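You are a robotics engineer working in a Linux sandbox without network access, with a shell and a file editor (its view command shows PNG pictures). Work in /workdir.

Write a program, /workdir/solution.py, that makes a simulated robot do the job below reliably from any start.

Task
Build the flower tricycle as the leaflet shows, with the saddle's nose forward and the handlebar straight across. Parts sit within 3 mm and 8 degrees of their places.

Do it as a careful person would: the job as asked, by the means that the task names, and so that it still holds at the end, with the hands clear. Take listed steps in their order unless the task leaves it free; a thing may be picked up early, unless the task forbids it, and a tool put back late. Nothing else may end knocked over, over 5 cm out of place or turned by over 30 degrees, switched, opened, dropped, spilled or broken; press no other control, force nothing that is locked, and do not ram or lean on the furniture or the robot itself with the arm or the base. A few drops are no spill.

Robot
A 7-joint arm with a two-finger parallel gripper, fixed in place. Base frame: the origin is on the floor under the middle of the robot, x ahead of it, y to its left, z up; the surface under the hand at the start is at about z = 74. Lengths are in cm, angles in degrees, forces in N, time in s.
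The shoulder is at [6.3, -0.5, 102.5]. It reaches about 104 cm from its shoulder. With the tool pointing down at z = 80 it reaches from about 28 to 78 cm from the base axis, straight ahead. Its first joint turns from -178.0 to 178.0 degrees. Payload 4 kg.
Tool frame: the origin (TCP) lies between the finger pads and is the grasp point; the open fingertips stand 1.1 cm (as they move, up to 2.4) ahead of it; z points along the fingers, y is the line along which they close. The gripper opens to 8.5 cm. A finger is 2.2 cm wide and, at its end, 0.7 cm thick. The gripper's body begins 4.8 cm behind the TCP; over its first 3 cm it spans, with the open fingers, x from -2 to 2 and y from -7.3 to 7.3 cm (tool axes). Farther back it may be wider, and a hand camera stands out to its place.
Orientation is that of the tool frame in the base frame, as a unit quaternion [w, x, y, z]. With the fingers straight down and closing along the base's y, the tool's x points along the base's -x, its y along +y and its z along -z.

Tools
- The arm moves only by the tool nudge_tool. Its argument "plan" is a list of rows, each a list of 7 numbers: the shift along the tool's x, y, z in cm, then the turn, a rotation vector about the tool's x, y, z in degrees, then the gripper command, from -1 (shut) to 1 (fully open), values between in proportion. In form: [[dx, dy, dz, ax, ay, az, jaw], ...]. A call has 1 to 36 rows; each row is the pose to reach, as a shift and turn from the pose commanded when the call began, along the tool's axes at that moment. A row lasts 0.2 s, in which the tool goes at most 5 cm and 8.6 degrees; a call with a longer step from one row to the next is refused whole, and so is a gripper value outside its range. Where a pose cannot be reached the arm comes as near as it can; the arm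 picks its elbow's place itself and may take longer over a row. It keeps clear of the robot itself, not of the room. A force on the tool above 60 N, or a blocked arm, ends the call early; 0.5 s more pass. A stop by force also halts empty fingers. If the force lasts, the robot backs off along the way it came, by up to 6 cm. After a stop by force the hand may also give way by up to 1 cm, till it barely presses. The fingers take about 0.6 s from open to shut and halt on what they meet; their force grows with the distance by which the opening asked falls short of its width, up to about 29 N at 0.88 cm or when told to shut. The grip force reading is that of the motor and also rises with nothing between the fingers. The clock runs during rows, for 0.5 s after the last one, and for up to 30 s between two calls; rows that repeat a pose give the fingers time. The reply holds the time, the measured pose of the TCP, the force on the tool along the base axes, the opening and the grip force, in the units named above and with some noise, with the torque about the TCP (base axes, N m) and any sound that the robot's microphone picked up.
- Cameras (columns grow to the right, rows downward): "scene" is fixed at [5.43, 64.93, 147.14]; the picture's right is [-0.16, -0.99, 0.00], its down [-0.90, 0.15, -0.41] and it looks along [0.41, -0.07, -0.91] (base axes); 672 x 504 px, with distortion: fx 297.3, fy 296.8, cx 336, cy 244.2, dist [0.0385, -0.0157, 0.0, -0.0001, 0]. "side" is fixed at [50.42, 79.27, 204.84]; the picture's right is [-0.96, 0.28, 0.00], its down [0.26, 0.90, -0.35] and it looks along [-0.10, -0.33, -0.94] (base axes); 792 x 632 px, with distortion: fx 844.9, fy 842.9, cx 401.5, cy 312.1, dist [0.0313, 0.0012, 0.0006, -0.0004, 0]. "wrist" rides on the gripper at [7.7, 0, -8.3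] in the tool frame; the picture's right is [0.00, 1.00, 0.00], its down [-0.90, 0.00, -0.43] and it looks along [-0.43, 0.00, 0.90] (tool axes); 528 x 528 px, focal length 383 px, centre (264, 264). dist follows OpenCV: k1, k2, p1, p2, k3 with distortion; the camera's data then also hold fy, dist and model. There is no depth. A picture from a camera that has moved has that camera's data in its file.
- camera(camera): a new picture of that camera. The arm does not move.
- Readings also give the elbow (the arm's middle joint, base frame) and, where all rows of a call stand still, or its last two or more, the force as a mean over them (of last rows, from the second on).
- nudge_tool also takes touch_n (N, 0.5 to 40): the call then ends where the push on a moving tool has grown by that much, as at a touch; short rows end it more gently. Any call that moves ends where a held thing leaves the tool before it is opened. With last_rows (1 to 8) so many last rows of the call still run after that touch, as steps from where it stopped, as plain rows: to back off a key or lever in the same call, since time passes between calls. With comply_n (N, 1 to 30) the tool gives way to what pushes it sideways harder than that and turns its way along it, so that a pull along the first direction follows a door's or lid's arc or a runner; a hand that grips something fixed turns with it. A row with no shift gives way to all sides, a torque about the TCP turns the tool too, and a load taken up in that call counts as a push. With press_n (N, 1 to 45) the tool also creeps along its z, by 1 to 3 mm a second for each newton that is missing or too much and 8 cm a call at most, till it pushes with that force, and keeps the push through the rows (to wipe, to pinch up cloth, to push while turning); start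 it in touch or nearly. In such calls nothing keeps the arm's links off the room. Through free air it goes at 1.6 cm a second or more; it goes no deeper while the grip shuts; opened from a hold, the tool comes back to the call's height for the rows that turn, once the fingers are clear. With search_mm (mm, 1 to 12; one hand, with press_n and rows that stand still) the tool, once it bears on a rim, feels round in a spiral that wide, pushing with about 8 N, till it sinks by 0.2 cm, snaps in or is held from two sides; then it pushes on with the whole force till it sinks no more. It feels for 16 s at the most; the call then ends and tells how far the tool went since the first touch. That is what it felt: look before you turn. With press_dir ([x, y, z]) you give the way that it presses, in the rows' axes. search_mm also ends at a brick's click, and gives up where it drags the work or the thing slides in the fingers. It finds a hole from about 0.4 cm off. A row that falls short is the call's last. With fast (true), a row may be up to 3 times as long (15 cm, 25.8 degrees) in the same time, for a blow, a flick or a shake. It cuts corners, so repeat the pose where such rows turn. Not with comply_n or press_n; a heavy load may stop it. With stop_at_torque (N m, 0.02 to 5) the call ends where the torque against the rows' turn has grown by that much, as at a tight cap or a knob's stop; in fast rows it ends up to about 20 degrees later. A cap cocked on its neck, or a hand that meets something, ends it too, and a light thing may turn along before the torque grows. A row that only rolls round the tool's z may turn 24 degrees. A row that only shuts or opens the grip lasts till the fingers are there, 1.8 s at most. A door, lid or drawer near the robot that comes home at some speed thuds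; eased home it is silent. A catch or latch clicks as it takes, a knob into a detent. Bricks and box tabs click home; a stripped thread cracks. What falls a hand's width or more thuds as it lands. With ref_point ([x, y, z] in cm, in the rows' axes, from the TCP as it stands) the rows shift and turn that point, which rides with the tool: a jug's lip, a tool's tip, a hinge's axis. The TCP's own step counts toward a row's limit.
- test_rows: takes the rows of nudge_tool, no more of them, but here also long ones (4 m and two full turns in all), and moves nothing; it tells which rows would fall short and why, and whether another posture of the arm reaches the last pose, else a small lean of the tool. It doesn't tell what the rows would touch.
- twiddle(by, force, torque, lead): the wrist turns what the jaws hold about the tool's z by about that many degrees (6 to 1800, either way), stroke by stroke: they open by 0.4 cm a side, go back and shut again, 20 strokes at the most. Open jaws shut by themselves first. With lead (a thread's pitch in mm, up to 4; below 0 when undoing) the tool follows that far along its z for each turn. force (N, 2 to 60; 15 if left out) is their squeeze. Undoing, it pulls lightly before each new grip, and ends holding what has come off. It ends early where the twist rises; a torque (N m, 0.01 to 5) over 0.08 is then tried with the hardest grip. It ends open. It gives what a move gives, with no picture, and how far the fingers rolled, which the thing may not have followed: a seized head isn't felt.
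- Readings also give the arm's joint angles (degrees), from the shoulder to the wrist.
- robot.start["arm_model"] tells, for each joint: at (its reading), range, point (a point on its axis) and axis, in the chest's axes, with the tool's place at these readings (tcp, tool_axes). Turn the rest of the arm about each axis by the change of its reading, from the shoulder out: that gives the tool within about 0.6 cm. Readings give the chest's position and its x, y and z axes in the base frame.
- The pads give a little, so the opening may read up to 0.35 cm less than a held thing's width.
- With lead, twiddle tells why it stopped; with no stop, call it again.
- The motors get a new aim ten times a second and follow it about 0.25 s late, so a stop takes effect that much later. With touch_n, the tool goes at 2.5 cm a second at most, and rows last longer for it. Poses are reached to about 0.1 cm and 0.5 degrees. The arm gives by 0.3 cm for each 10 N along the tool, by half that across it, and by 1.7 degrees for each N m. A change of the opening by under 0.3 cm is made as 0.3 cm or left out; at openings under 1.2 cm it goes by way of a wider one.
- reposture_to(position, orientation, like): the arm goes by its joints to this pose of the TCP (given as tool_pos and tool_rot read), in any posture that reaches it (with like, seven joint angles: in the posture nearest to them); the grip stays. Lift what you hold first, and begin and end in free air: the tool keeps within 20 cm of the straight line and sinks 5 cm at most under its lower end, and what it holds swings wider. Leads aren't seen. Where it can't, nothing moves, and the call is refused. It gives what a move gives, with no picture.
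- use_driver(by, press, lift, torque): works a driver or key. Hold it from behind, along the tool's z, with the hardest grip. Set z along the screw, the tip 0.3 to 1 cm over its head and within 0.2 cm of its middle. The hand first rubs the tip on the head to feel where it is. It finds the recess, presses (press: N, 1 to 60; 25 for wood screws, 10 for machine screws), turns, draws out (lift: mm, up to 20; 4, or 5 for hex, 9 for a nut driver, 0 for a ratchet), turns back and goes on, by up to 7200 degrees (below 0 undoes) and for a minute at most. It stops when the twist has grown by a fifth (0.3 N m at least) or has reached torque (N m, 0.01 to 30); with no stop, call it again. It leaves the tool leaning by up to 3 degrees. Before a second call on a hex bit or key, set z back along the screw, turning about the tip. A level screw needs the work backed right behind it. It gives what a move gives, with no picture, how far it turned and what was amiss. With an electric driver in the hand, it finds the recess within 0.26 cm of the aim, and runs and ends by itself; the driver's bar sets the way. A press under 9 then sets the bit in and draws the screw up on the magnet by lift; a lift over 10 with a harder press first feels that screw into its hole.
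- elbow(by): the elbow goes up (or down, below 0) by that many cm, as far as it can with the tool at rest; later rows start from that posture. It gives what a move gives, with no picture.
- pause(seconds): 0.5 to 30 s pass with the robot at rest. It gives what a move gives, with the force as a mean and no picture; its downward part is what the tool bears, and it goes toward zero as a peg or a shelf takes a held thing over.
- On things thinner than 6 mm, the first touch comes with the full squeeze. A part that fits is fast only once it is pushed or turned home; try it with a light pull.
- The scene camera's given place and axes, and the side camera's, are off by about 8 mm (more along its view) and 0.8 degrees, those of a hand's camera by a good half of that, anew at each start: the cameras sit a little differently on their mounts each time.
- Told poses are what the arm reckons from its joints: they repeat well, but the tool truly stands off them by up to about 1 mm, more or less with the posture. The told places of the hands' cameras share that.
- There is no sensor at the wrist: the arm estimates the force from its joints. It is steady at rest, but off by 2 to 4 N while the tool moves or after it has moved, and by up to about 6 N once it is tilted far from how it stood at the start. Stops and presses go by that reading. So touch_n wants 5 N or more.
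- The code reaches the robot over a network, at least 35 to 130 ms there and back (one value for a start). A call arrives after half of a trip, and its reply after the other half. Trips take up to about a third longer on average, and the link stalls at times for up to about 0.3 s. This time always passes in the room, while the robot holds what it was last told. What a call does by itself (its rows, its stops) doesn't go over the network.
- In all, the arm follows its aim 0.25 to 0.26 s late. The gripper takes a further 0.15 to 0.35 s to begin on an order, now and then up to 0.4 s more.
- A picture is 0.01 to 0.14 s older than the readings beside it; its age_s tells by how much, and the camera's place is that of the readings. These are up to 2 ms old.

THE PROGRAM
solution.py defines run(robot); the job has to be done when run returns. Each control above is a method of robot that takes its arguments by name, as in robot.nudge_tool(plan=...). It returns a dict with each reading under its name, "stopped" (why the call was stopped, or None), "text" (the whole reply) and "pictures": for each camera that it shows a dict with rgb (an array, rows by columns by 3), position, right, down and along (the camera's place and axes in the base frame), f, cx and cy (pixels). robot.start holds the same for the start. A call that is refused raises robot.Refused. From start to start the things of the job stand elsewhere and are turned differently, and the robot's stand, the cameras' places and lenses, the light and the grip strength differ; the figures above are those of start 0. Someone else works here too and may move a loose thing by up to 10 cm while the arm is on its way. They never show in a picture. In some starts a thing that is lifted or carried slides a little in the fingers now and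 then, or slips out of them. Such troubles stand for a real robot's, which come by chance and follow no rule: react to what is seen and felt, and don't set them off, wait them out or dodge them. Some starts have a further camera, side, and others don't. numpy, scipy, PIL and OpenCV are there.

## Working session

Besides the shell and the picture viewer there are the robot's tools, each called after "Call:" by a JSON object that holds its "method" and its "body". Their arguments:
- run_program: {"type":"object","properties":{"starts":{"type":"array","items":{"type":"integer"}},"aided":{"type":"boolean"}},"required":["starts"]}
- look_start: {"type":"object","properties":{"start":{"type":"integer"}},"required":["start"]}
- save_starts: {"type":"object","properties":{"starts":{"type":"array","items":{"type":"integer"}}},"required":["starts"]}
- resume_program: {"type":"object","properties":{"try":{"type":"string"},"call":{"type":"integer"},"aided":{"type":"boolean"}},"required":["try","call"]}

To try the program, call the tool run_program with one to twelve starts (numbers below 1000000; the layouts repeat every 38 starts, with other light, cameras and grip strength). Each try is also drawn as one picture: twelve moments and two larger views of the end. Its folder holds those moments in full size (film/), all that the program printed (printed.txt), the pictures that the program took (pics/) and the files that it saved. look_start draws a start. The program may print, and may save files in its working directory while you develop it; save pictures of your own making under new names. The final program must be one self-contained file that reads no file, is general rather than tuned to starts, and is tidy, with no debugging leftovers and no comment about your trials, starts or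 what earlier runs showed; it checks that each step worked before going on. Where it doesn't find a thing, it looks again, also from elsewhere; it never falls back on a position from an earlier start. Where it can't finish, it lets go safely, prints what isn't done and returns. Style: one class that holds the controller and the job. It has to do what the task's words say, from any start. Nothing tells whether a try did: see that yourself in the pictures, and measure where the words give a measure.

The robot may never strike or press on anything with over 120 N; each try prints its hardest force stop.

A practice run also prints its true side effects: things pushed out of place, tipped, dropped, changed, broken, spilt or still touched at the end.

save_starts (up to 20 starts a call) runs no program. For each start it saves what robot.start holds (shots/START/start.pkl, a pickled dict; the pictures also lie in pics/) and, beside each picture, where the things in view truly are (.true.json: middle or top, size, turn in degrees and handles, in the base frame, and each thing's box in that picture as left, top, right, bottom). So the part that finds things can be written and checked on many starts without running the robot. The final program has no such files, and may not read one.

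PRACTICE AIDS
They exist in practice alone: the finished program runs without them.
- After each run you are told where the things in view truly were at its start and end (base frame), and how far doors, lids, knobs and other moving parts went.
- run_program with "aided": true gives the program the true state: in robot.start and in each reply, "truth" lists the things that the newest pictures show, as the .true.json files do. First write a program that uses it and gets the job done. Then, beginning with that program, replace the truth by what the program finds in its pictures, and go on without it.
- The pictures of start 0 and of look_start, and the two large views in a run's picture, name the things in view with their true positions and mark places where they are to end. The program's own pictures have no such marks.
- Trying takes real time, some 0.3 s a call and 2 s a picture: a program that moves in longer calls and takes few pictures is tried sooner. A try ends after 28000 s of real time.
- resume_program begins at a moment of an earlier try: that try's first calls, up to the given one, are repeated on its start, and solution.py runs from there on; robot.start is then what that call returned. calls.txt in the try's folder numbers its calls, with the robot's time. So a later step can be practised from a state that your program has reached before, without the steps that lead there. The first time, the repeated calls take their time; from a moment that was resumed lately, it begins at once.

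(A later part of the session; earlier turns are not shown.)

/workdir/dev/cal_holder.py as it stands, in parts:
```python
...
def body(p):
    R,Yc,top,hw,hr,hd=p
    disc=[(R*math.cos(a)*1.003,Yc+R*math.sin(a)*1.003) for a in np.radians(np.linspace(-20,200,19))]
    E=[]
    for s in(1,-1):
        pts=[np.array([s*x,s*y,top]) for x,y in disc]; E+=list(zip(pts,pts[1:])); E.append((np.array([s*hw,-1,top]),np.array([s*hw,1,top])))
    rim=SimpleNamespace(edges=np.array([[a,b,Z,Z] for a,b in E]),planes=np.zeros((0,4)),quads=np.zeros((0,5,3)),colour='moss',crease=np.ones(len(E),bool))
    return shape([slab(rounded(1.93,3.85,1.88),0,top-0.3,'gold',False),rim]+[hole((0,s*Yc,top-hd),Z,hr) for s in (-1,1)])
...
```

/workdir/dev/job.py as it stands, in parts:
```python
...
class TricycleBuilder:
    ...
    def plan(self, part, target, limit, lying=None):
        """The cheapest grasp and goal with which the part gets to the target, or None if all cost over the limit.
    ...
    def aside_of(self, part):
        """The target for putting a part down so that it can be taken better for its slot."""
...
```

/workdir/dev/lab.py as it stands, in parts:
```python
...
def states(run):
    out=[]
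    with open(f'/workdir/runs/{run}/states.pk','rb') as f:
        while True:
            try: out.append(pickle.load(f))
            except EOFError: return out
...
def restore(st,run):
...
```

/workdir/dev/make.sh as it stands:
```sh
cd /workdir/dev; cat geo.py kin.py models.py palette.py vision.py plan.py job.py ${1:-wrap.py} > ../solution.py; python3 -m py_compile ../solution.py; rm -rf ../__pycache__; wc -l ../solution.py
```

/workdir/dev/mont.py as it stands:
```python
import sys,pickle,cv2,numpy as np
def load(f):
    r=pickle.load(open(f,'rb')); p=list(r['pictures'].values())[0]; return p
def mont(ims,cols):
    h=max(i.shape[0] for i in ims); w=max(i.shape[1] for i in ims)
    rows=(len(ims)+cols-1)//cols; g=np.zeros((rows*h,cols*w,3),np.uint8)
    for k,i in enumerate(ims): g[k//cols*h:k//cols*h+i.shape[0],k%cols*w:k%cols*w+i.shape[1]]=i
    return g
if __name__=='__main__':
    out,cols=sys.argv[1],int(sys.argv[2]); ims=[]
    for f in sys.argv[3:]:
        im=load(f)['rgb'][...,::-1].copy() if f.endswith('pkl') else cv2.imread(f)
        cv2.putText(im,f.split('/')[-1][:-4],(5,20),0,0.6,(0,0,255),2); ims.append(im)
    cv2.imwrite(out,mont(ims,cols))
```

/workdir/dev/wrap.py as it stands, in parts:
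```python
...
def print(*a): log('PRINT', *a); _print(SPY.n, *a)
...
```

```bash
cd /workdir/dev; sed -n 820,1180p job.py; cat tail.py; cat lab.py
```

```text
                break
            push, tool = heading(way), pose(rotation=axes_from(-Z, heading(way + yaw)) @ turn(Y * tilt))
            place = middle + side * heading(way + 90) - fingertip(0) * tool[:3, 2]
            tool = shifted(tool, [*place[:2], floor + 0.25 - height_of(tool, 0)])
            if room_for(boxes, tool, own)[:FINGER_BOXES].min() > 0.1 or crowding(cloud, [(boxes, tool)]) == np.inf:
                continue
            back = next(by for by in itertools.count(1, 0.25) if room_for(boxes, shifted(tool, -by * push), own).min() > 0.3)
            first, last = shifted(tool, -back * push), shifted(tool, (length - back) * push)
            cost += crowding(cloud, [(boxes, between(first, last, k / 4)) for k in range(5)])
            if cost < best[0] and (cost := cost + self.posture_cost(self.way_to_grasp(first))) < best[0]:
                best = cost, (first, last)
        return best[1]

    def nearer_places(self, frame):
        """If a seat lies at the end of the arm's reach, the free places nearer by to which the frame can slide."""
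        mouths = np.array([apply(frame.pose, slot.seat[:3, 3] - slot.way * (slot.stroke + 0.35))
                           for slot in self.steps if slot.kind == 'wheel' and not slot.part] or [frame.pose[:3, 3]])
        wrists = mouths + Z * (self.arm.hand + 3.3) - self.arm.shoulder
        farthest = max(wrists, key=np.linalg.norm)
        if np.linalg.norm(farthest) < self.arm.upper + self.arm.fore - 1.5:
            return None
        around = cKDTree(self.obstacles(frame, *[slot.part for slot in self.slots]))
        goals, costs = [], []
        for length, way in itertools.product((4.4, 3.0, 1.8), range(-45, 46, 15)):
            shift = -length * heading(bearing(farthest) + way)
            room = min(around.query(apply(frame.pose, frame.body.cloud) + shift * share)[0].min() for share in (0.5, 1))
            goals.append(shifted(frame.pose, shift))
            costs.append(2 * (4.4 + shift @ unit(farthest)) + 15 * max(0, 1 - room))
        return SimpleNamespace(slot=None, goals=np.array(goals), costs=np.array(costs), way=-Z, stroke=0, known={})

    # ------------------------------------------------------------ handling

    def come_to(self, stops):
        """Takes the hand to the first of the poses, in a posture in which it can go on to the others."""
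        posture = best_posture(self.arm, stops)
        try:
            if posture is None:
                raise Stuck('a pose is out of reach')
            self.travel(stops[0], posture[1][0])
        except Stuck:
            self.spurned.append(stops[-1])
            raise

    def carry_to(self, stops):
        """Brings the held part near its seat: slowly and low where it can, else by the joints and high up."""
        posture = best_posture(self.arm, stops)
        path = posture and self.low_way(stops[1], posture[1][1])
        if path:
            for k, leg in enumerate(np.array_split(path, 1 + int(sum(gap(A, B)[1] for A, B in zip(path, path[1:])) / 40))):
                stopped = k % 2 == 0 and not self.glance() or self.move(*leg, pace=1.8)
                self.check_held()
                if stopped:
                    break
                self.lift_elbow()
            if (np.array(gap(self.tool, path[-1])) < (0.6, 3)).all():
                return
        self.come_to(stops)

    def close_in(self, plan):
        """Brings the open fingers round the part, picture by picture."""
        part, grasp, width, views = plan.part, plan.grasp, plan.width, []
        part.pose = plan.lying
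        self.come_to(self.way_to_grasp(part.pose @ grasp))
        self.clear_view()
        for near in (False, True):
            if near:
                self.opening = min(width + SPARE, OPEN)
                self.glide(*self.way_to_grasp(part.pose @ grasp)[:2])
            views.append(self.look())
            self.keep_track(views[-1], part)
            earlier = part.pose
            if not (self.slot_of(part) and self.locate_mounted(self.slot_of(part), views)):
                self.unmount(part)
                self.locate(part, views)
            rolled = (part.pose - earlier)[:3, 3] * [1, 1, 0]
            if near and part.kind == 'pin' and 0.25 < np.linalg.norm(rolled) < 1.5 and self.in_the_open(part):
                part.pose = shifted(part.pose, 1.2 * rolled)
            if (gap(part.pose, earlier)[0] > (2.5 if near else 7) or gap(part.pose, plan.lying)[1] > 20
                    or height_of(part.pose @ grasp, width) < self.table
                    or self.crowding_at_grasp(part.body, part.pose, grasp, width, self.obstacles(part), SLACK) == np.inf):
                part.surprises += 1
                self.spurned += [plan.lying @ grasp] * (part.surprises > 2)
                raise Stuck(f'the {part.kind} lies otherwise than planned for')
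        _, near, tool = self.way_to_grasp(part.pose @ grasp)
        if gap(self.tool, near)[0] > 0.3:
            self.glide(near)
        if self.move(tool, pace=0.5, touch_n=9) and gap(self.tool, tool)[0] > 0.3:
            self.spurned.append(tool)
            self.move(near)
            raise Stuck(f'the fingers met something on their way to the {part.kind}')

    def grip(self, plan):
        """Closes the fingers on the part where a last picture shows it."""
        part, grasp, width = plan.part, plan.grasp, plan.width
        self.close_in(plan)
        seen = self.judge(part.body, part.pose, [self.look()], STILL, self.others(part), (8, 5, 3, 2, 2))
        if seen.colour < 0.12:
            self.back_out(part, width)
            raise Stuck(f'the {part.kind} is no longer between the fingers')
        part.pose = seen.pose
        aside = (part.pose @ grasp - self.tool)[:3, 3] * [1, 1, 0]
        if np.linalg.norm(aside) > 0.25:
            self.move(shifted(self.aim, aside), pace=0.5)
        off = difference(part.body, inverse(self.tool) @ part.pose, inverse(grasp))
        self.set_jaws(width - (SOFT_BITE if part.body.soft else BITE))
        if part.body.soft and self.squeeze < 9:
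            self.set_jaws(self.opening - 0.3)
        if abs(self.width - width + 0.1) > 0.45:
            self.spurned.append(self.tool)
            self.back_out(part, width)
            raise Stuck(f'the fingers did not close on the {part.kind}')
        part.first_grip = part.grip = shifted(turned(part.body, inverse(grasp), off[4] * Y), off[:3] * [1, 0, 1])
        self.held, part.width, part.misses = part, width, 0

    def back_out(self, part, width):
        self.set_jaws(width + SPARE)
        self.move(self.aim @ pose((0, 0, -5)))
        part.lost = not self.slot_of(part)

    def unmount(self, part):
        if self.slot_of(part):
            self.slot_of(part).part = None

    def take(self, plan):
        self.tried, plan.part.doubtful = plan.part, not self.slot_of(plan.part)
        self.grip(plan)
        plan.part.doubtful = False
        self.unmount(plan.part)
        self.glide(shifted(self.aim, 3 * Z), pace=0.8)

    def let_go(self):
        """Opens the fingers a little and draws them back."""
        part = self.held
        self.set_jaws(part.width + LET_GO)
        self.held = None
        self.set_pose(part, self.tool @ part.grip)
        self.move(self.aim @ pose((0, 0, -5)), pace=1.2)

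    def put_down(self, plan):
        part = self.held
        self.carry_to(self.way_to_seat(plan.goal @ plan.grasp, plan.target))
        view = self.look()
        self.keep_track(view)
        self.measure_grip([view])
        _, before, mouth, tool = self.way_to_seat(plan.goal @ inverse(part.grip), plan.target)
        if not self.lines_clear([self.tool, before], 0.5):
            raise Stuck('the free place was taken')
        self.glide(before, mouth)
        self.move(tool, pace=0.2, touch_n=7)
        self.let_go()
        part.doubtful = self.settled(part.body, plan.goal) is None

    def sight(self, plan, views):
        """Takes a picture, and gives the way to the seat for the frame and the grip as they now are."""
        part, slot, planned = self.held, plan.target.slot, plan.goal @ plan.grasp
        views.append(self.look())
        self.locate(self.frame, views, apply(self.frame.pose, slot.seat[:3, 3]))
        self.measure_grip(views)
        home = self.nearest_seat(slot, planned @ part.grip) @ inverse(part.grip)
        distance, swing = gap(home, planned)
        if distance > 3 or swing > 20:
            raise Stuck('the frame or the grip is not as planned for')
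        return self.way_to_seat(home, self.seat_of(slot))

    def insert(self, plan):
        """Brings the held part to the mouth of its seat, picture by picture, and pushes it home."""
        part, slot, views = self.held, plan.target.slot, []
        self.carry_to(self.way_to_seat(plan.goal @ plan.grasp, plan.target))
        for stop in (1, 2, 2):
            stops = self.sight(plan, views)
            if stop == 1:
                self.keep_track(views[-1], self.frame)
            if (height_of(stops[-1], part.width) < self.table or
                    self.crowding_at_seat(stops[-1], part.width, self.seat_of(slot), self.obstacles(), SLACK) == np.inf):
                raise Stuck('the hand has no room at the seat')
            self.glide(stops[stop], pace=2.0)
        self.push_home(plan, stops[-1])
        if self.sits_right(slot) and not self.sits_right(slot, play=0.15):
            self.reseat(slot)

    def touch_down(self, spot, rims):
        """Lifts the held peg over the heights at which it may meet a rim, and lowers it at a spot; tells whether it sank."""
        above = shifted(spot, Z * (max(rims) + 0.4 - spot[2, 3]))
        self.move(shifted(self.aim, Z * (above - self.aim)[2, 3]), above, pace=0.5)
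        self.move(shifted(spot, -0.25 * Z), pace=0.3, touch_n=7)
        self.check_held()
        return self.tool[2, 3] < min(rims) - 0.6

    def feel_for(self, home, slot):
        """Touches down on a spiral of spots round the mouth of an upright seat; tells whether the peg went in.

        A peg also sinks beside a thin tube, but only the hole has a rim just beyond it."""
        spacing, on_tube = 0.09 if slot.kind == 'pin' else 0.15, self.held.kind in ('saddle', 'handlebar')
        rims = self.tool[2, 3], home[2, 3] + slot.stroke
        for k in range(1, 13):
            out = heading(137.5 * k + 50 * slot.misses)
            spot = shifted(home, out * spacing * math.sqrt(k))
            if self.touch_down(spot, rims):
                if on_tube and self.touch_down(shifted(spot, 0.55 * out), rims):
                    home = shifted(home, -0.45 * out)
                elif not on_tube or self.touch_down(spot, rims):
                    return True
        return False

    def push_home(self, plan, home):
        """Pushes the held part in and lets go once a picture shows it home; else draws it out again.

        A level push can shove the frame along without being felt, so it is checked on the way. What jams near the
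        end of one is let go, so that it settles in its holes and can be taken anew."""
        part, slot = self.held, plan.target.slot
        way, level, slot.part, slot.checked = self.seat_of(slot).way, not slot.upright, part, False
        aside = turn(way * 137 * slot.misses) @ Z * 0.12 * (level and slot.misses > 1)

        def short():
            return float((home - self.tool)[:3, 3] @ way)

        try:
            leeway = 0.6
            for left in [slot.stroke - 1.7] * (level and short() > 3) + [0] * (2 - level):
                self.move(shifted(home, way * ((0.05 if level else 0.25) - left) + aside * bool(left)), pace=0.3, touch_n=8)
                blocked = slot.misses and not level and short() > 0.6 * slot.stroke
                if blocked:
                    leeway = 1.0 if self.feel_for(home, slot) else 0.0
                self.check_held()
                home = self.sight(plan, [])[-1]
                if blocked or not 0.2 < short() < left + 0.6:
                    break
            if short() > (2.0 if level else 0.45) or gap(shifted(self.tool, way * short()), home)[0] > leeway:
                slot.misses, part.misses = slot.misses + 1, part.misses + 1
                raise Stuck(f'the {part.kind} did not go in')
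        except Stuck:
            if self.held:
                slot.part = None
                self.move(shifted(self.aim, -way * max(slot.stroke + 0.8 + level - short(), 0.5)), pace=0.8)
            raise
        self.let_go()
        self.inspect([slot], [self.look()])

    def reseat(self, slot):
        """Takes hold of a part that doesn't sit right in its slot, and pushes it home again."""
        part, target = slot.part, self.seat_of(slot)
        target.goals = self.nearest_seat(slot, levelled(part.body, part.pose))[None]
        plan = self.plan(part, target, 25.0)
        if plan is None:
            raise Stuck(f'there is no room to take the {part.kind} again')
        self.grip(plan)
        self.push_home(plan, self.sight(plan, [])[-1])

    def lower_and_let_go(self):
        lowest = min(height_of(self.aim, self.held.width), self.load_at(self.aim)[:, 2].min())
        self.move(shifted(self.aim, Z * (self.table + 0.1 - lowest)), pace=0.5, touch_n=7)
        self.let_go()

    def put_away(self):
        """Frees the hand of a part for which there is no plan, on a bare spot of the table."""
        spot = self.free_spot(self.held)
        for yaw in (0, 60, -60):
            with contextlib.suppress(Stuck):
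                self.travel(self.raised(pose(spot, axes_from(-Z, heading(bearing(spot) + yaw)))))
                self.lower_and_let_go()
            if not self.held:
                return
        raise Stuck('the hand found no place for what it holds')

    def shove(self, part):
        """Pushes a part that can't be gripped where it lies out into the open."""
        ends = self.plan_shove(part)
        if ends is None:
            self.doubted.append(part.pose[:2, 3])
            part.lost, part.pose, part.doubtful = True, None, False
            raise Unavailable(f'what looks like a {part.kind} lies out of reach')
        (first, last), (high, near, _) = ends, self.way_to_grasp(ends[0])
        self.come_to([high, near, first])
        self.spurned.append(first)
        self.set_jaws(0)
        self.glide(near)
        if not self.move(first, pace=0.5, touch_n=9) or gap(self.tool, first)[0] < 0.5:
            self.move(last, pace=0.4, touch_n=9)
        part.pose, part.doubtful = shifted(part.pose, (self.tool - first)[:3, 3] * [1, 1, 0]), True
        self.move(self.aim @ pose((0, 0, -5)))

    def draw_frame_closer(self):
        target = self.nearer_places(self.frame)
        plan = target and self.plan(self.frame, target, 15.0)
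        if plan:
            self.grip(plan)
            self.move(shifted(self.tool, (plan.goal - plan.lying)[:3, 3]), pace=0.4)
            self.let_go()

    # ------------------------------------------------------------ the steps

    def fetch(self, slot):
        """Takes up a part for the slot, and gives the plan for it; a part that can't be taken is pushed free."""
        for part in self.loose_parts(slot.kind):
            if part.doubtful:
                self.examine(part)
        self.draw_frame_closer()
        plan, parts = self.choose(slot), self.loose_parts(slot.kind)
        if plan:
            self.take(plan)
            return self.plan(self.held, plan.target, 50.0) or self.plan(self.held, self.aside_of(self.held), 50.0)
        if not parts:
            raise Unavailable(f'no {slot.kind} was found')
        self.examine(parts[0])
        if not parts[0].lost and self.choose(slot) is None:
            self.shove(parts[0])
        return None

    def advance(self, slot):
        """Does the next thing that brings the slot's part nearer to its seat."""
        self.recover([slot.kind, 'frame'])
        if slot.part:
            self.inspect([slot])
            if slot.part and not self.sits_right(slot):
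                self.reseat(slot)
            return
        if self.held and self.held.kind != slot.kind:
            self.put_away()
        plan = self.choose(slot) if self.held else self.fetch(slot)
        if plan and plan.target.slot:
            self.insert(plan)
        elif plan:
            self.put_down(plan)
        elif self.held:
            self.put_away()

    def fill(self, slot):
        """Does one step of the leaflet; tells whether it worked."""
        patience = 18
        while patience > 0 and not self.sits_right(slot):
            try:
                self.advance(slot)
            except (Stuck, self.robot.Refused, ValueError) as trouble:
                print(f'{slot.name}: {trouble}')
                patience -= 5 * isinstance(trouble, Unavailable)
            patience -= 1
        return self.sits_right(slot)

    def build(self):
        """Builds the tricycle, checks it, and says what isn't done."""
        try:
            self.survey()
            for _ in range(3):
                if not all(self.fill(slot) for slot in self.steps):
                    break
                self.inspect(self.steps)
                if all(self.sits_right(slot) for slot in self.steps):
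                    break
        except (Stuck, self.robot.Refused, ValueError) as trouble:
            print(f'Stopped: {trouble}')
        if self.held:
            try:
                self.put_away()
            except Stuck:
                self.lower_and_let_go()
        self.rise()
        undone = [slot.name for slot in self.steps if not self.sits_right(slot)]
        print('Not done: ' + ', '.join(undone) if undone else 'The tricycle is built.')


def run(robot):
    TricycleBuilder(robot).build()
import pickle,sys,glob,os,time
for _f in ['geo','kin','models','palette','vision','plan','job']:
    if os.path.exists(f'/workdir/dev/{_f}.py'): exec(compile(open(f'/workdir/dev/{_f}.py').read(),_f+'.py','exec'))
sys.path.insert(0,'/workdir/dev')
from mont import mont
from scipy.optimize import least_squares
np.set_printoptions(precision=3,suppress=True,linewidth=160)
KIT=make_kit()
SETS=[0,1,10,12,13,14,16,18,19,25,28]
NAMES={'tricycle frame':'frame','coiled paper wheel':'wheel','red linchpin':'pin','orange paper rose':'rose','black saddle':'saddle','gold handlebar':'handlebar','blue-headed axle':'axle','woven flower holder':'holder','axle rest':'rest','wheel stand':'rack','leaflet':'leaflet','pin block':'block'}
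def true_pose(t):
    k=NAMES[t['name']]; c=np.array(t['centre']); y=t['yaw']; b=KIT[k]
    if k in('frame','rack','block','holder','leaflet'): return k,pose([c[0],c[1],74],Z*y)
    if k=='rest': return k,pose([c[0],c[1],74],Z*(y-90))
    R=turn(Z*y)@turn(X*t['tilt'])
    if k=='saddle' and t['tilt']: return k,None
    if k=='rose' and t['tilt'] not in (0,180): return k,None
    return k,pose(c-R@b.middle,R)
def start_of(s): return pickle.load(open(f'/workdir/shots/{s}/start.pkl','rb'))
def told_mount(s):
    st=start_of(s); return pose([7.7,0,-8.3],(inverse(tool_of(st))@camera_pose(st['pictures']['wrist']))[:3,:3])
def load(f): return pickle.load(open(f,'rb'))
def draw(v,items,scale=2,crop=None,step=2.5,name=None,others=()):
    im=v.rgb[...,::-1]; x0=y0=0
    if crop is not None:
        c=pixels_of(v,apply(items[0][1],items[0][0].middle)); x0,y0=[int(np.clip(k-crop/2,0,528-crop)) for k in c]; im=im[y0:y0+crop,x0:x0+crop]
    im=cv2.resize(np.ascontiguousarray(im),None,fx=scale,fy=scale,interpolation=cv2.INTER_CUBIC)
    for body,T in items:
        e,o,P,_=outline_of(body,apply(inverse(T),v.camera[:3,3]),step/v.focal); P=apply(T,P)
        P=P[(P-v.camera[:3,3])@v.camera[:3,2]>1]
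        if len(P): P=P[unblocked(v,P,others,0.06)]
        for u in (pixels_of(v,P)-[x0,y0]+0.5)*scale-0.5:
            if abs(u).max()<4000: cv2.circle(im,(int(u[0]*16),int(u[1]*16)),10,(255,0,255),-1,cv2.LINE_AA,4)
    if name: cv2.putText(im,name,(5,20),0,0.6,(0,0,255),2)
    return im
def load_set(s,D=np.eye(4),pat='*'):
    fs=sorted(glob.glob(f'/workdir/data/v{s}/{pat}.pkl')); rs=[load(f) for f in fs]
    al=[load(f) for f in sorted(glob.glob(f'/workdir/data/v{s}/s*.pkl'))]
    tone=np.median(np.concatenate([table_tones(r['pictures']['wrist']['rgb']) for r in al]),0); M=told_mount(s); out=[]
    dl=np.mean([r['pictures']['wrist']['position']-apply(tool_of(r['last']),[7.7,0,-8.3]) for r in al],0)
    for f,r in zip(fs,rs):
        v=view_of(r['pictures']['wrist'],tone); v.told=shifted(v.camera,-dl); v.tool=v.told@inverse(M); v.camera=v.told@D; v.opening=r['last']['width']
        v.blockers=[(finger_shape(v.opening),v.tool)]; v.free=cover(v,v.blockers); v.name=f'{s}:'+f.split('/')[-1][:-4]; v.truth=[true_pose(t) for t in r['truth']]; v.raw=r['truth']; v.tone=tone; out.append(v)
    return out
def states(run):
    out=[]
    with open(f'/workdir/runs/{run}/states.pk','rb') as f:
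        while True:
            try: out.append(pickle.load(f))
            except EOFError: return out
_B={}
def restore(st,run):
    s=int(run.split('start')[1])%38
    if s not in _B: _B[s]=TricycleBuilder(SimpleNamespace(start=start_of(s)))
    b=_B[s]
    for k,v in st.items():
        if k not in('n','things','held','slots','truth','picture','png'): setattr(b,k,v)
    b.things=[SimpleNamespace(body=b.kit[t['kind']],**{'doubtful':False,'found_in':None,'surprises':0,**t}) for t in st['things']]
    b.held=None if st['held'] is None else b.things[st['held']]
    for sl,i in zip(b.slots,st['slots']): sl.part,sl.checked=None if i is None else b.things[i],True
    return b
def shot(st): return {**st['picture'],'rgb':cv2.imdecode(st['png'],1)},st['width']
def at(run,n,back=1):
    S=[s for s in states(run) if s['n']<=n][-back:]; V=[restore(s,run).view_from(*shot(s)) for s in S]; return restore(S[-1],run),V,S[-1]['truth']
def scene(b,v,**k):
    return draw(v,[(t.body,v.tool@t.grip if t is b.held else t.pose) for t in b.things if not t.lost],**k)
def scene(b,v,**k):
    w=SimpleNamespace(**{**vars(v),'blockers':v.blockers[:1]})
    return draw(w,[(t.body,v.tool@t.grip if t is b.held else t.pose) for t in b.things if not t.lost],**k)
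```

```bash
cd /workdir/dev; export OMP_NUM_THREADS=1 OPENBLAS_NUM_THREADS=1; cat > t35.py <<'E'
exec(open('/workdir/dev/lab.py').read())
for run in ['030_start212','030_start164','029_start155','030_start211']:
    S=states(run); done=0
    for st in S:
        if st['held'] is not None and st['things'][st['held']]['kind']=='pin':
            b=restore(st,run)
            if any(s.kind=='pin' and not s.part for s in b.steps):
                t=time.time(); a=b.aside_of(b.held); print(run,st['n'],np.round(a.costs[::len(b.held.body.alike)],1),a.goals[0][:3,3],round(time.time()-t,1))
                p=b.plan(b.held,a,50.); print('  plan',None if p is None else round(p.cost,1))
                done+=1
                if done>0: break
E
python3 t35.py
```

```text
030_start212 96 [26.9  9.2  9.   9.2  9.   8.9] [37.618 51.777 74.845] 3.3
  plan 9.2
030_start164 92 [9.6 9.5 8.1 9.  9.  8.2] [53.259 17.305 74.897] 4.0
  plan 8.3
029_start155 134 [28.   9.3 10.1 39.  37.9 27.8] [48.497 28.    74.815] 2.8
  plan 9.7
030_start211 98 [8.  8.4 6.5 7.1 8.5 6.6] [ 8.35  59.416 74.87 ] 4.2
  plan 6.7
```

```bash
cd /workdir; sh dev/make.sh tail.py; head -60 solution.py; python3 -m pyflakes solution.py 2>/dev/null; grep -n "truth\|open(\|pickle" solution.py
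```

```text
2273 ../solution.py
"""Builds the paper flower tricycle with one arm and its hand camera.

The kit's parts are described as shapes made of convex pieces. The program finds them by their colours, fits their
edges to the pictures, plans grasps and arm postures clear of all other things, and mounts them in the leaflet's order.
It measures the frame and the grip anew on the way to each seat, and checks each part in a picture before it goes on.
Lengths are in cm and angles in degrees."""

import contextlib
import functools
import itertools
import math
from types import SimpleNamespace

import cv2
import numpy as np
from scipy.optimize import least_squares
from scipy.spatial import ConvexHull, cKDTree
from scipy.spatial.transform import Rotation

X, Y, Z = np.eye(3)


def altered(record, **changes):
    return SimpleNamespace(**{**vars(record), **changes})


# ---------------------------------------------------------------- poses (4 x 4, cm and degrees)

def unit(v):
    v = np.asarray(v, float)
    return v / np.maximum(np.linalg.norm(v, axis=-1, keepdims=True), 1e-12)


def turn(vector):
    """The rotation matrix of a rotation vector."""
    return cv2.Rodrigues(np.radians(np.asarray(vector, float)))[0]


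def turn_of(matrix):
    """The rotation vector of a rotation matrix."""
    return np.degrees(Rotation.from_matrix(matrix[:3, :3]).as_rotvec())


def pose(position=(0, 0, 0), rotation=None):
    out = np.eye(4)
    out[:3, 3] = position
    if rotation is not None:
        out[:3, :3] = rotation if np.ndim(rotation) == 2 else turn(rotation)
    return out


def inverse(T):
    return pose(-T[:3, :3].T @ T[:3, 3], T[:3, :3].T)


def apply(T, points):
    return np.asarray(points, float) @ T[:3, :3].T + T[:3, 3]


def shifted(T, by):
1602:    def in_the_open(self, part):
1641:        if body.is_part and len(views) > 1 and not (start is not None and self.in_the_open(thing)):
1695:                if (not part.lost and self.in_the_open(part)
1987:            if near and part.kind == 'pin' and 0.25 < np.linalg.norm(rolled) < 1.5 and self.in_the_open(part):
```

Call:
{"method": "run_program", "body": {"starts": [241,228,229,230,231,232,233,234]}}

```text
start 241: the program ran to its end; ended at 896 s after 452 calls; force stops 0; side effects: none; picture: runs/031_start241/film.png
truly, at the start (base frame, cm): tricycle frame middle [45.1, -7.4, 80.5], turned -81.0 degrees; coiled paper wheel middle [31.9, 19.4, 79.1], turned -72.0 degrees; coiled paper wheel middle [38.1, 21.4, 79.1], turned -72.0 degrees; coiled paper wheel middle [44.2, 23.7, 79.1], turned -72.0 degrees; red linchpin middle [24.4, -12.7, 74.8], turned -169.0 degrees; orange paper rose middle [66.2, -39.9, 76.2], turned 137.0 degrees; red linchpin middle [26.0, -38.3, 74.8], turned 153.0 degrees; orange paper rose middle [31.7, -47.8, 76.2], turned -58.0 degrees; black saddle middle [28.1, -23.9, 76.1], turned 37.0 degrees; gold handlebar middle [56.1, -44.8, 77.5], turned -89.0 degrees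; blue-headed axle middle [30.2, -30.0, 76.1], turned -99.0 degrees; woven flower holder middle [32.8, -38.7, 75.7], turned 180.0 degrees; wheel stand middle [38.0, 21.5, 75.0], turned -72.0 degrees; leaflet middle [75.4, -13.8, 87.3], turned -86.0 degrees; axle rest middle [29.6, -29.9, 75.1], turned -99.0 degrees
truly, at the end (base frame, cm): tricycle frame middle [45.0, -7.4, 80.5], turned -81.0 degrees; coiled paper wheel middle [46.5, -16.0, 79.9], turned 99.0 degrees; coiled paper wheel middle [38.2, 0.4, 80.1], turned 99.0 degrees; coiled paper wheel middle [49.0, 2.2, 80.1], turned -81.0 degrees; red linchpin middle [36.1, 0.1, 80.9], turned -113.0 degrees; orange paper rose middle [41.7, 1.0, 85.5], turned 70.0 degrees; red linchpin middle [51.1, 2.4, 80.9], turned 175.0 degrees; orange paper rose middle [45.6, 1.6, 85.5], turned -40.0 degrees; black saddle middle [44.7, -5.5, 84.7], turned -81.0 degrees; gold handlebar middle [45.5, -10.2, 88.1], turned -80.0 degrees; blue-headed axle middle [45.5, -16.2, 79.9], turned -81.0 degrees; woven flower holder middle [43.6, 1.3, 83.6], turned 99.0 degrees; wheel stand middle [38.0, 21.5, 75.0], turned -72.0 degrees; leaflet middle [75.4, -13.8, 87.3], turned -86.0 degrees; axle rest middle [29.6, -29.9, 75.1], turned -99.0 degrees
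right linchpin: the pin lies otherwise than planned for
right linchpin: the pin lies otherwise than planned for
right linchpin: the pin lies otherwise than planned for
right rose: the rose lies otherwise than planned for
The tricycle is built.

start 228: the program ran to its end; ended at 903 s after 457 calls; force stops 0; side effects: none; picture: runs/031_start228/film.png
truly, at the start (base frame, cm): tricycle frame middle [27.9, 41.2, 80.5], turned 65.0 degrees; coiled paper wheel middle [5.3, 50.6, 79.1], turned -52.0 degrees; coiled paper wheel middle [10.4, 54.6, 79.1], turned -52.0 degrees; coiled paper wheel middle [15.3, 58.9, 79.1], turned -52.0 degrees; red linchpin middle [41.6, 37.9, 74.8], turned -36.0 degrees; orange paper rose middle [57.2, 43.4, 76.2], turned 45.0 degrees; red linchpin middle [70.8, 20.3, 74.8], turned 166.0 degrees; orange paper rose middle [59.4, 8.6, 76.2], turned -167.0 degrees; black saddle middle [47.8, 14.7, 76.3], turned -77.0 degrees; gold handlebar middle [64.6, 26.0, 77.5], turned -45.0 degrees; blue-headed axle middle [37.4, 20.5, 76.1], turned -67.0 degrees; woven flower holder middle [52.8, 12.7, 75.7], turned 137.0 degrees; wheel stand middle [10.3, 54.8, 75.0], turned -52.0 degrees
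truly, at the end (base frame, cm): tricycle frame middle [28.0, 41.2, 80.5], turned 66.0 degrees; coiled paper wheel middle [31.5, 49.1, 79.9], turned -114.0 degrees; coiled paper wheel middle [29.3, 30.9, 80.1], turned -115.0 degrees; coiled paper wheel middle [19.4, 35.4, 80.1], turned -114.0 degrees; red linchpin middle [31.3, 30.1, 80.9], turned 36.0 degrees; orange paper rose middle [22.6, 34.0, 85.5], turned -131.0 degrees; red linchpin middle [17.4, 36.4, 80.9], turned -80.0 degrees; orange paper rose middle [26.2, 32.4, 85.5], turned -110.0 degrees; black saddle middle [27.2, 39.5, 84.7], turned 65.0 degrees; gold handlebar middle [29.1, 43.8, 88.1], turned 66.0 degrees; blue-headed axle middle [32.5, 48.7, 79.9], turned 66.0 degrees; woven flower holder middle [24.4, 33.2, 83.6], turned 66.0 degrees; wheel stand middle [10.3, 54.8, 75.0], turned -52.0 degrees; axle rest middle [36.9, 20.3, 75.1], turned -67.0 degrees; leaflet middle [42.1, 71.8, 87.3], turned -38.0 degrees; pin block middle [56.9, 27.9, 75.2], turned -45.0 degrees
left rose: the rose lies otherwise than planned for
saddle: the saddle left the fingers
The tricycle is built.

start 229: the program ran to its end; ended at 857 s after 456 calls; force stops 0; side effects: none; picture: runs/031_start229/film.png
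truly, at the start (base frame, cm): tricycle frame middle [33.7, 52.0, 80.5], turned -52.0 degrees; coiled paper wheel middle [7.4, 58.8, 79.1], turned -52.0 degrees; coiled paper wheel middle [12.5, 62.8, 79.1], turned -52.0 degrees; coiled paper wheel middle [17.4, 67.1, 79.1], turned -52.0 degrees; red linchpin middle [71.4, 20.5, 74.8], turned -151.0 degrees; orange paper rose middle [78.0, 37.7, 76.2], turned -73.0 degrees; red linchpin middle [52.9, 56.6, 74.8], turned -179.0 degrees; orange paper rose middle [28.5, 32.1, 76.2], turned -63.0 degrees; black saddle middle [22.9, 42.6, 75.2], turned 32.0 degrees; gold handlebar middle [66.1, 34.4, 77.5], turned -34.0 degrees; blue-headed axle middle [41.6, 31.0, 76.1], turned -55.0 degrees; woven flower holder middle [67.3, 14.4, 75.7], turned 120.0 degrees; wheel stand middle [12.4, 62.9, 75.0], turned -52.0 degrees
truly, at the end (base frame, cm): tricycle frame middle [31.8, 48.1, 80.5], turned -52.0 degrees; coiled paper wheel middle [37.3, 41.3, 79.9], turned 128.0 degrees; coiled paper wheel middle [30.6, 58.4, 80.1], turned 128.0 degrees; coiled paper wheel middle [22.1, 51.6, 80.1], turned -52.0 degrees; red linchpin middle [32.2, 59.8, 80.9], turned -143.0 degrees; orange paper rose middle [24.8, 53.8, 85.5], turned 76.0 degrees; red linchpin middle [20.4, 50.4, 80.9], turned -123.0 degrees; orange paper rose middle [27.8, 56.3, 85.5], turned 86.0 degrees; black saddle middle [30.6, 49.6, 84.7], turned -52.0 degrees; gold handlebar middle [33.5, 45.9, 88.1], turned -52.0 degrees; blue-headed axle middle [36.4, 40.7, 79.9], turned -52.0 degrees; woven flower holder middle [26.3, 55.0, 83.6], turned -52.0 degrees; wheel stand middle [12.4, 62.9, 75.0], turned -52.0 degrees; axle rest middle [41.1, 30.7, 75.1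], turned -55.0 degrees; leaflet middle [57.2, 75.2, 87.3], turned -51.0 degrees
left linchpin: the pin did not go in
The tricycle is built.

start 230: the program ran to its end; ended at 887 s after 463 calls; force stops 0; side effects: none; picture: runs/031_start230/film.png
truly, at the start (base frame, cm): tricycle frame middle [46.4, 44.8, 80.5], turned -50.0 degrees; coiled paper wheel middle [15.2, 61.5, 79.1], turned -71.0 degrees; coiled paper wheel middle [21.3, 63.5, 79.1], turned -71.0 degrees; coiled paper wheel middle [27.4, 65.9, 79.1], turned -71.0 degrees; red linchpin middle [61.4, 5.0, 74.8], turned 38.0 degrees; orange paper rose middle [78.0, 33.1, 76.2], turned 146.0 degrees; red linchpin middle [63.9, 13.4, 74.8], turned 163.0 degrees; orange paper rose middle [76.0, 10.4, 76.2], turned 92.0 degrees; black saddle middle [33.0, 29.3, 76.1], turned 176.0 degrees; gold handlebar middle [75.2, 22.4, 77.5], turned -45.0 degrees; blue-headed axle middle [45.1, 18.9, 76.1], turned -35.0 degrees; woven flower holder middle [54.4, 16.2, 75.7], turned -20.0 degrees; axle rest middle [44.8, 18.4, 75.1], turned -35.0 degrees; pin block middle [67.5, 24.4, 75.2], turned -45.0 degrees
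truly, at the end (base frame, cm): tricycle frame middle [43.8, 41.3, 80.5], turned -48.0 degrees; coiled paper wheel middle [49.7, 34.9, 79.9], turned -48.0 degrees; coiled paper wheel middle [42.0, 51.5, 80.1], turned -48.0 degrees; coiled paper wheel middle [33.9, 44.2, 80.1], turned -48.0 degrees; red linchpin middle [43.6, 52.9, 80.9], turned -169.0 degrees; orange paper rose middle [36.4, 46.5, 85.5], turned -123.0 degrees; red linchpin middle [32.2, 42.8, 80.9], turned 175.0 degrees; orange paper rose middle [39.3, 49.1, 85.5], turned -37.0 degrees; black saddle middle [42.5, 42.7, 84.7], turned -48.0 degrees; gold handlebar middle [45.7, 39.2, 88.1], turned -48.0 degrees; blue-headed axle middle [48.9, 34.1, 79.9], turned -48.0 degrees; woven flower holder middle [37.9, 47.8, 83.6], turned -48.0 degrees; wheel stand middle [21.3, 63.7, 75.0], turned -71.0 degrees; leaflet middle [68.9, 62.4, 87.3], turned -51.0 degrees; axle rest middle [44.8, 18.4, 75.1], turned -35.0 degrees
flower holder: the holder lies otherwise than planned for
The tricycle is built.

start 231: the program ran to its end; ended at 819 s after 450 calls; force stops 0; side effects: none; picture: runs/031_start231/film.png
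truly, at the start (base frame, cm): tricycle frame middle [43.4, 47.9, 80.5], turned 56.0 degrees; coiled paper wheel middle [14.0, 58.0, 79.1], turned -80.0 degrees; coiled paper wheel middle [20.4, 59.1, 79.1], turned -80.0 degrees; coiled paper wheel middle [26.8, 60.5, 79.1], turned -80.0 degrees; red linchpin middle [45.5, 23.9, 74.8], turned 155.0 degrees; orange paper rose middle [51.8, 15.6, 76.2], turned 162.0 degrees; red linchpin middle [61.6, 24.8, 74.8], turned 90.0 degrees; orange paper rose middle [65.7, 44.3, 76.2], turned -140.0 degrees; black saddle middle [68.6, 17.2, 75.2], turned -29.0 degrees; gold handlebar middle [78.7, 26.0, 77.5], turned -45.0 degrees; blue-headed axle middle [56.7, 36.8, 76.1], turned -74.0 degrees; woven flower holder middle [67.2, 3.9, 75.7], turned -93.0 degrees; axle rest middle [56.2, 36.7, 75.1], turned -74.0 degrees
truly, at the end (base frame, cm): tricycle frame middle [43.4, 47.9, 80.5], turned 56.0 degrees; coiled paper wheel middle [48.3, 55.1, 79.9], turned -124.0 degrees; coiled paper wheel middle [34.0, 43.7, 80.1], turned -124.0 degrees; coiled paper wheel middle [43.0, 37.5, 80.1], turned -125.0 degrees; red linchpin middle [32.1, 44.8, 80.9], turned -122.0 degrees; orange paper rose middle [40.1, 39.5, 85.5], turned -26.0 degrees; red linchpin middle [44.7, 36.3, 80.9], turned -52.0 degrees; orange paper rose middle [36.9, 41.6, 85.5], turned 139.0 degrees; black saddle middle [42.4, 46.3, 84.7], turned 55.0 degrees; gold handlebar middle [45.0, 50.2, 88.1], turned -124.0 degrees; blue-headed axle middle [49.2, 54.5, 79.9], turned 56.0 degrees; woven flower holder middle [38.5, 40.6, 83.6], turned -124.0 degrees; axle rest middle [56.2, 36.7, 75.1], turned -74.0 degrees; wheel stand middle [20.4, 59.2, 75.0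], turned -80.0 degrees; leaflet middle [75.5, 64.0, 87.3], turned -53.0 degrees
right linchpin: the fingers did not close on the pin
The tricycle is built.

start 232: the program ran to its end; ended at 834 s after 432 calls; force stops 0; side effects: none; picture: runs/031_start232/film.png
truly, at the start (base frame, cm): tricycle frame middle [26.0, 33.4, 80.5], turned 140.0 degrees; coiled paper wheel middle [12.2, 50.6, 79.1], turned -26.0 degrees; coiled paper wheel middle [15.1, 56.4, 79.1], turned -26.0 degrees; coiled paper wheel middle [17.7, 62.4, 79.1], turned -26.0 degrees; red linchpin middle [41.1, 44.1, 74.8], turned -89.0 degrees; orange paper rose middle [66.0, 10.0, 76.2], turned -29.0 degrees; red linchpin middle [48.4, 15.7, 74.8], turned 168.0 degrees; orange paper rose middle [56.4, 3.7, 76.2], turned 129.0 degrees; black saddle middle [71.5, 20.3, 75.2], turned 18.0 degrees; gold handlebar middle [61.5, 22.2, 77.5], turned -45.0 degrees; blue-headed axle middle [36.1, 15.3, 76.1], turned -11.0 degrees; woven flower holder middle [43.2, 9.2, 75.7], turned 142.0 degrees; wheel stand middle [15.0, 56.5, 75.0], turned -26.0 degrees; leaflet middle [48.4, 56.2, 87.3], turned -46.0 degrees; axle rest middle [36.0, 14.7, 75.1], turned -11.0 degrees
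truly, at the end (base frame, cm): tricycle frame middle [26.0, 33.4, 80.5], turned 141.0 degrees; coiled paper wheel middle [36.3, 32.0, 80.1], turned -40.0 degrees; coiled paper wheel middle [29.3, 23.6, 80.1], turned -39.0 degrees; coiled paper wheel middle [19.3, 38.9, 79.9], turned -39.0 degrees; red linchpin middle [28.1, 21.9, 80.9], turned -99.0 degrees; orange paper rose middle [34.1, 29.3, 85.5], turned -56.0 degrees; red linchpin middle [37.7, 33.6, 80.9], turned -124.0 degrees; orange paper rose middle [31.6, 26.4, 85.5], turned 50.0 degrees; black saddle middle [27.5, 32.2, 84.7], turned 140.0 degrees; gold handlebar middle [23.8, 35.2, 88.1], turned -39.0 degrees; blue-headed axle middle [19.9, 39.7, 79.9], turned 141.0 degrees; woven flower holder middle [32.8, 27.8, 83.6], turned 140.0 degrees; axle rest middle [36.0, 14.7, 75.1], turned -11.0 degrees; leaflet middle [48.4, 56.2, 87.3], turned -46.0 degrees; wheel stand middle [15.0, 56.5, 75.0], turned -26.0 degrees; pin block middle [53.9, 24.2, 75.2], turned -45.0 degrees
front wheel: the wheel left the fingers
saddle: the saddle left the fingers
The tricycle is built.

start 233: the program ran to its end; ended at 809 s after 432 calls; force stops 0; side effects: none; picture: runs/031_start233/film.png
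truly, at the start (base frame, cm): tricycle frame middle [41.5, 42.0, 80.5], turned -62.0 degrees; coiled paper wheel middle [17.7, 60.4, 79.1], turned -57.0 degrees; coiled paper wheel middle [23.2, 63.9, 79.1], turned -57.0 degrees; coiled paper wheel middle [28.5, 67.7, 79.1], turned -57.0 degrees; red linchpin middle [34.6, 24.5, 74.8], turned 25.0 degrees; orange paper rose middle [66.8, 34.0, 76.2], turned 163.0 degrees; red linchpin middle [45.0, 13.9, 74.8], turned 86.0 degrees; orange paper rose middle [54.7, 27.7, 76.2], turned 39.0 degrees; black saddle middle [65.1, 7.0, 75.2], turned 53.0 degrees; gold handlebar middle [71.6, 18.9, 77.5], turned -45.0 degrees; blue-headed axle middle [52.8, 14.3, 76.1], turned -60.0 degrees; woven flower holder middle [57.4, 5.0, 75.7], turned -64.0 degrees; wheel stand middle [23.1, 64.1, 75.0], turned -57.0 degrees; leaflet middle [54.0, 67.5, 87.3], turned -51.0 degrees; axle rest middle [52.3, 14.0, 75.1], turned -60.0 degrees
truly, at the end (base frame, cm): tricycle frame middle [41.6, 42.0, 80.5], turned -62.0 degrees; coiled paper wheel middle [42.3, 52.3, 80.1], turned -62.0 degrees; coiled paper wheel middle [32.7, 47.2, 80.1], turned -62.0 degrees; coiled paper wheel middle [45.8, 34.3, 79.9], turned -62.0 degrees; red linchpin middle [30.8, 46.2, 80.9], turned -126.0 degrees; orange paper rose middle [35.7, 48.8, 85.5], turned -109.0 degrees; red linchpin middle [44.3, 53.3, 80.9], turned -167.0 degrees; orange paper rose middle [39.1, 50.7, 85.5], turned 63.0 degrees; black saddle middle [40.7, 43.7, 84.7], turned -62.0 degrees; gold handlebar middle [43.0, 39.5, 88.1], turned -62.0 degrees; blue-headed axle middle [44.8, 33.8, 79.9], turned -62.0 degrees; woven flower holder middle [37.5, 49.8, 83.6], turned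 -61.0 degrees; leaflet middle [54.0, 67.5, 87.3], turned -51.0 degrees; wheel stand middle [23.1, 64.1, 75.0], turned -57.0 degrees
left rear wheel: the wheel left the fingers
front axle: the axle left the fingers
The tricycle is built.

start 234: the program ran to its end; ended at 888 s after 475 calls; force stops 0; side effects: none; picture: runs/031_start234/film.png
truly, at the start (base frame, cm): tricycle frame middle [42.2, 33.6, 80.5], turned -131.0 degrees; coiled paper wheel middle [14.7, 36.7, 79.1], turned -33.0 degrees; coiled paper wheel middle [18.3, 42.1, 79.1], turned -33.0 degrees; coiled paper wheel middle [21.5, 47.7, 79.1], turned -33.0 degrees; red linchpin middle [37.4, 8.0, 74.8], turned -171.0 degrees; orange paper rose middle [58.3, 4.2, 76.2], turned -17.0 degrees; red linchpin middle [34.2, 15.1, 74.8], turned 83.0 degrees; orange paper rose middle [61.0, 31.7, 76.2], turned -20.0 degrees; black saddle middle [59.0, 26.6, 75.2], turned -47.0 degrees; gold handlebar middle [74.9, 12.6, 77.5], turned -37.0 degrees; blue-headed axle middle [46.0, 12.4, 76.1], turned -9.0 degrees; woven flower holder middle [48.8, -2.7, 75.7], turned 33.0 degrees; wheel stand middle [18.1, 42.2, 75.0], turned -33.0 degrees
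truly, at the end (base frame, cm): tricycle frame middle [42.3, 33.6, 80.5], turned -131.0 degrees; coiled paper wheel middle [36.7, 27.1, 79.9], turned 49.0 degrees; coiled paper wheel middle [44.0, 43.8, 80.1], turned 49.0 degrees; coiled paper wheel middle [52.2, 36.7, 80.1], turned 49.0 degrees; red linchpin middle [42.5, 45.3, 80.9], turned 4.0 degrees; orange paper rose middle [46.7, 41.5, 85.5], turned -27.0 degrees; red linchpin middle [53.9, 35.3, 80.9], turned -43.0 degrees; orange paper rose middle [49.6, 39.0, 85.5], turned -23.0 degrees; black saddle middle [43.6, 35.1, 84.7], turned -131.0 degrees; gold handlebar middle [40.5, 31.5, 88.1], turned 49.0 degrees; blue-headed axle middle [35.9, 27.7, 79.9], turned -131.0 degrees; woven flower holder middle [48.2, 40.2, 83.6], turned 49.0 degrees; leaflet middle [60.1, 58.1, 87.3], turned -40.0 degrees; wheel stand middle [18.1, 42.2, 75.0], turned -33.0 degrees; axle rest middle [46.0, 11.8, 75.1], turned -9.0 degrees
left linchpin: the pin lies otherwise than planned for
left linchpin: the pin lies otherwise than planned for
The tricycle is built.
```

View /workdir/runs/031_start232/film.png

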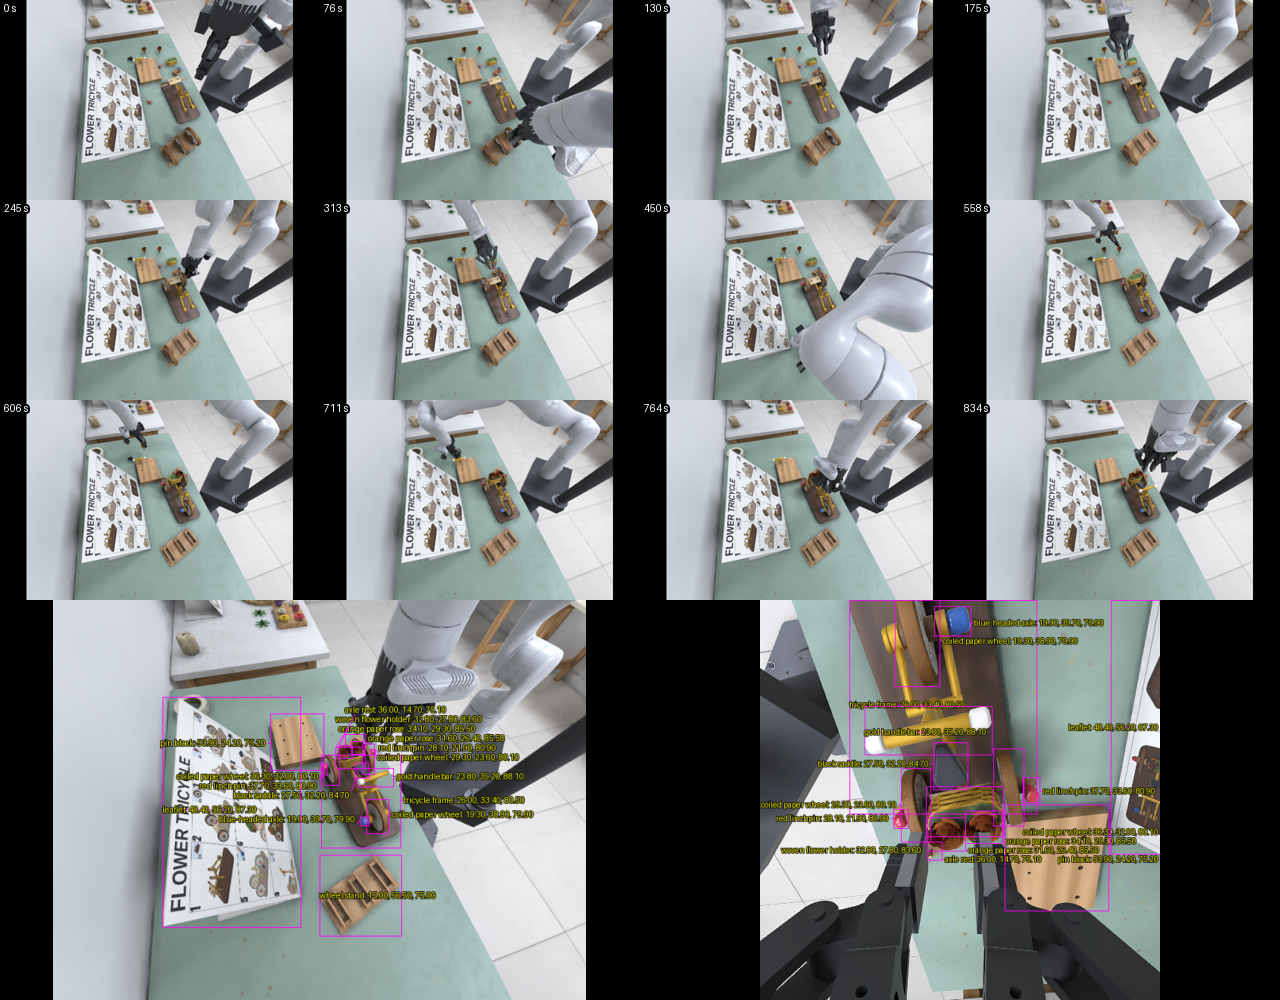

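```bash
cd /workdir; cp solution.py dev/clean_031.txt; ls runs/031_start232; ls runs/031_start232/film; du -sh runs; df -h /workdir | tail -1
```

```text
calls.txt
film
film.png
pics
printed.txt
solution.py
00_0s.png
01_76s.png
02_130s.png
03_175s.png
04_245s.png
05_313s.png
06_450s.png
07_558s.png
08_606s.png
09_711s.png
10_764s.png
11_834s.png
9.4G	runs
/dev/vda        252G   12G   70G  15% /
```

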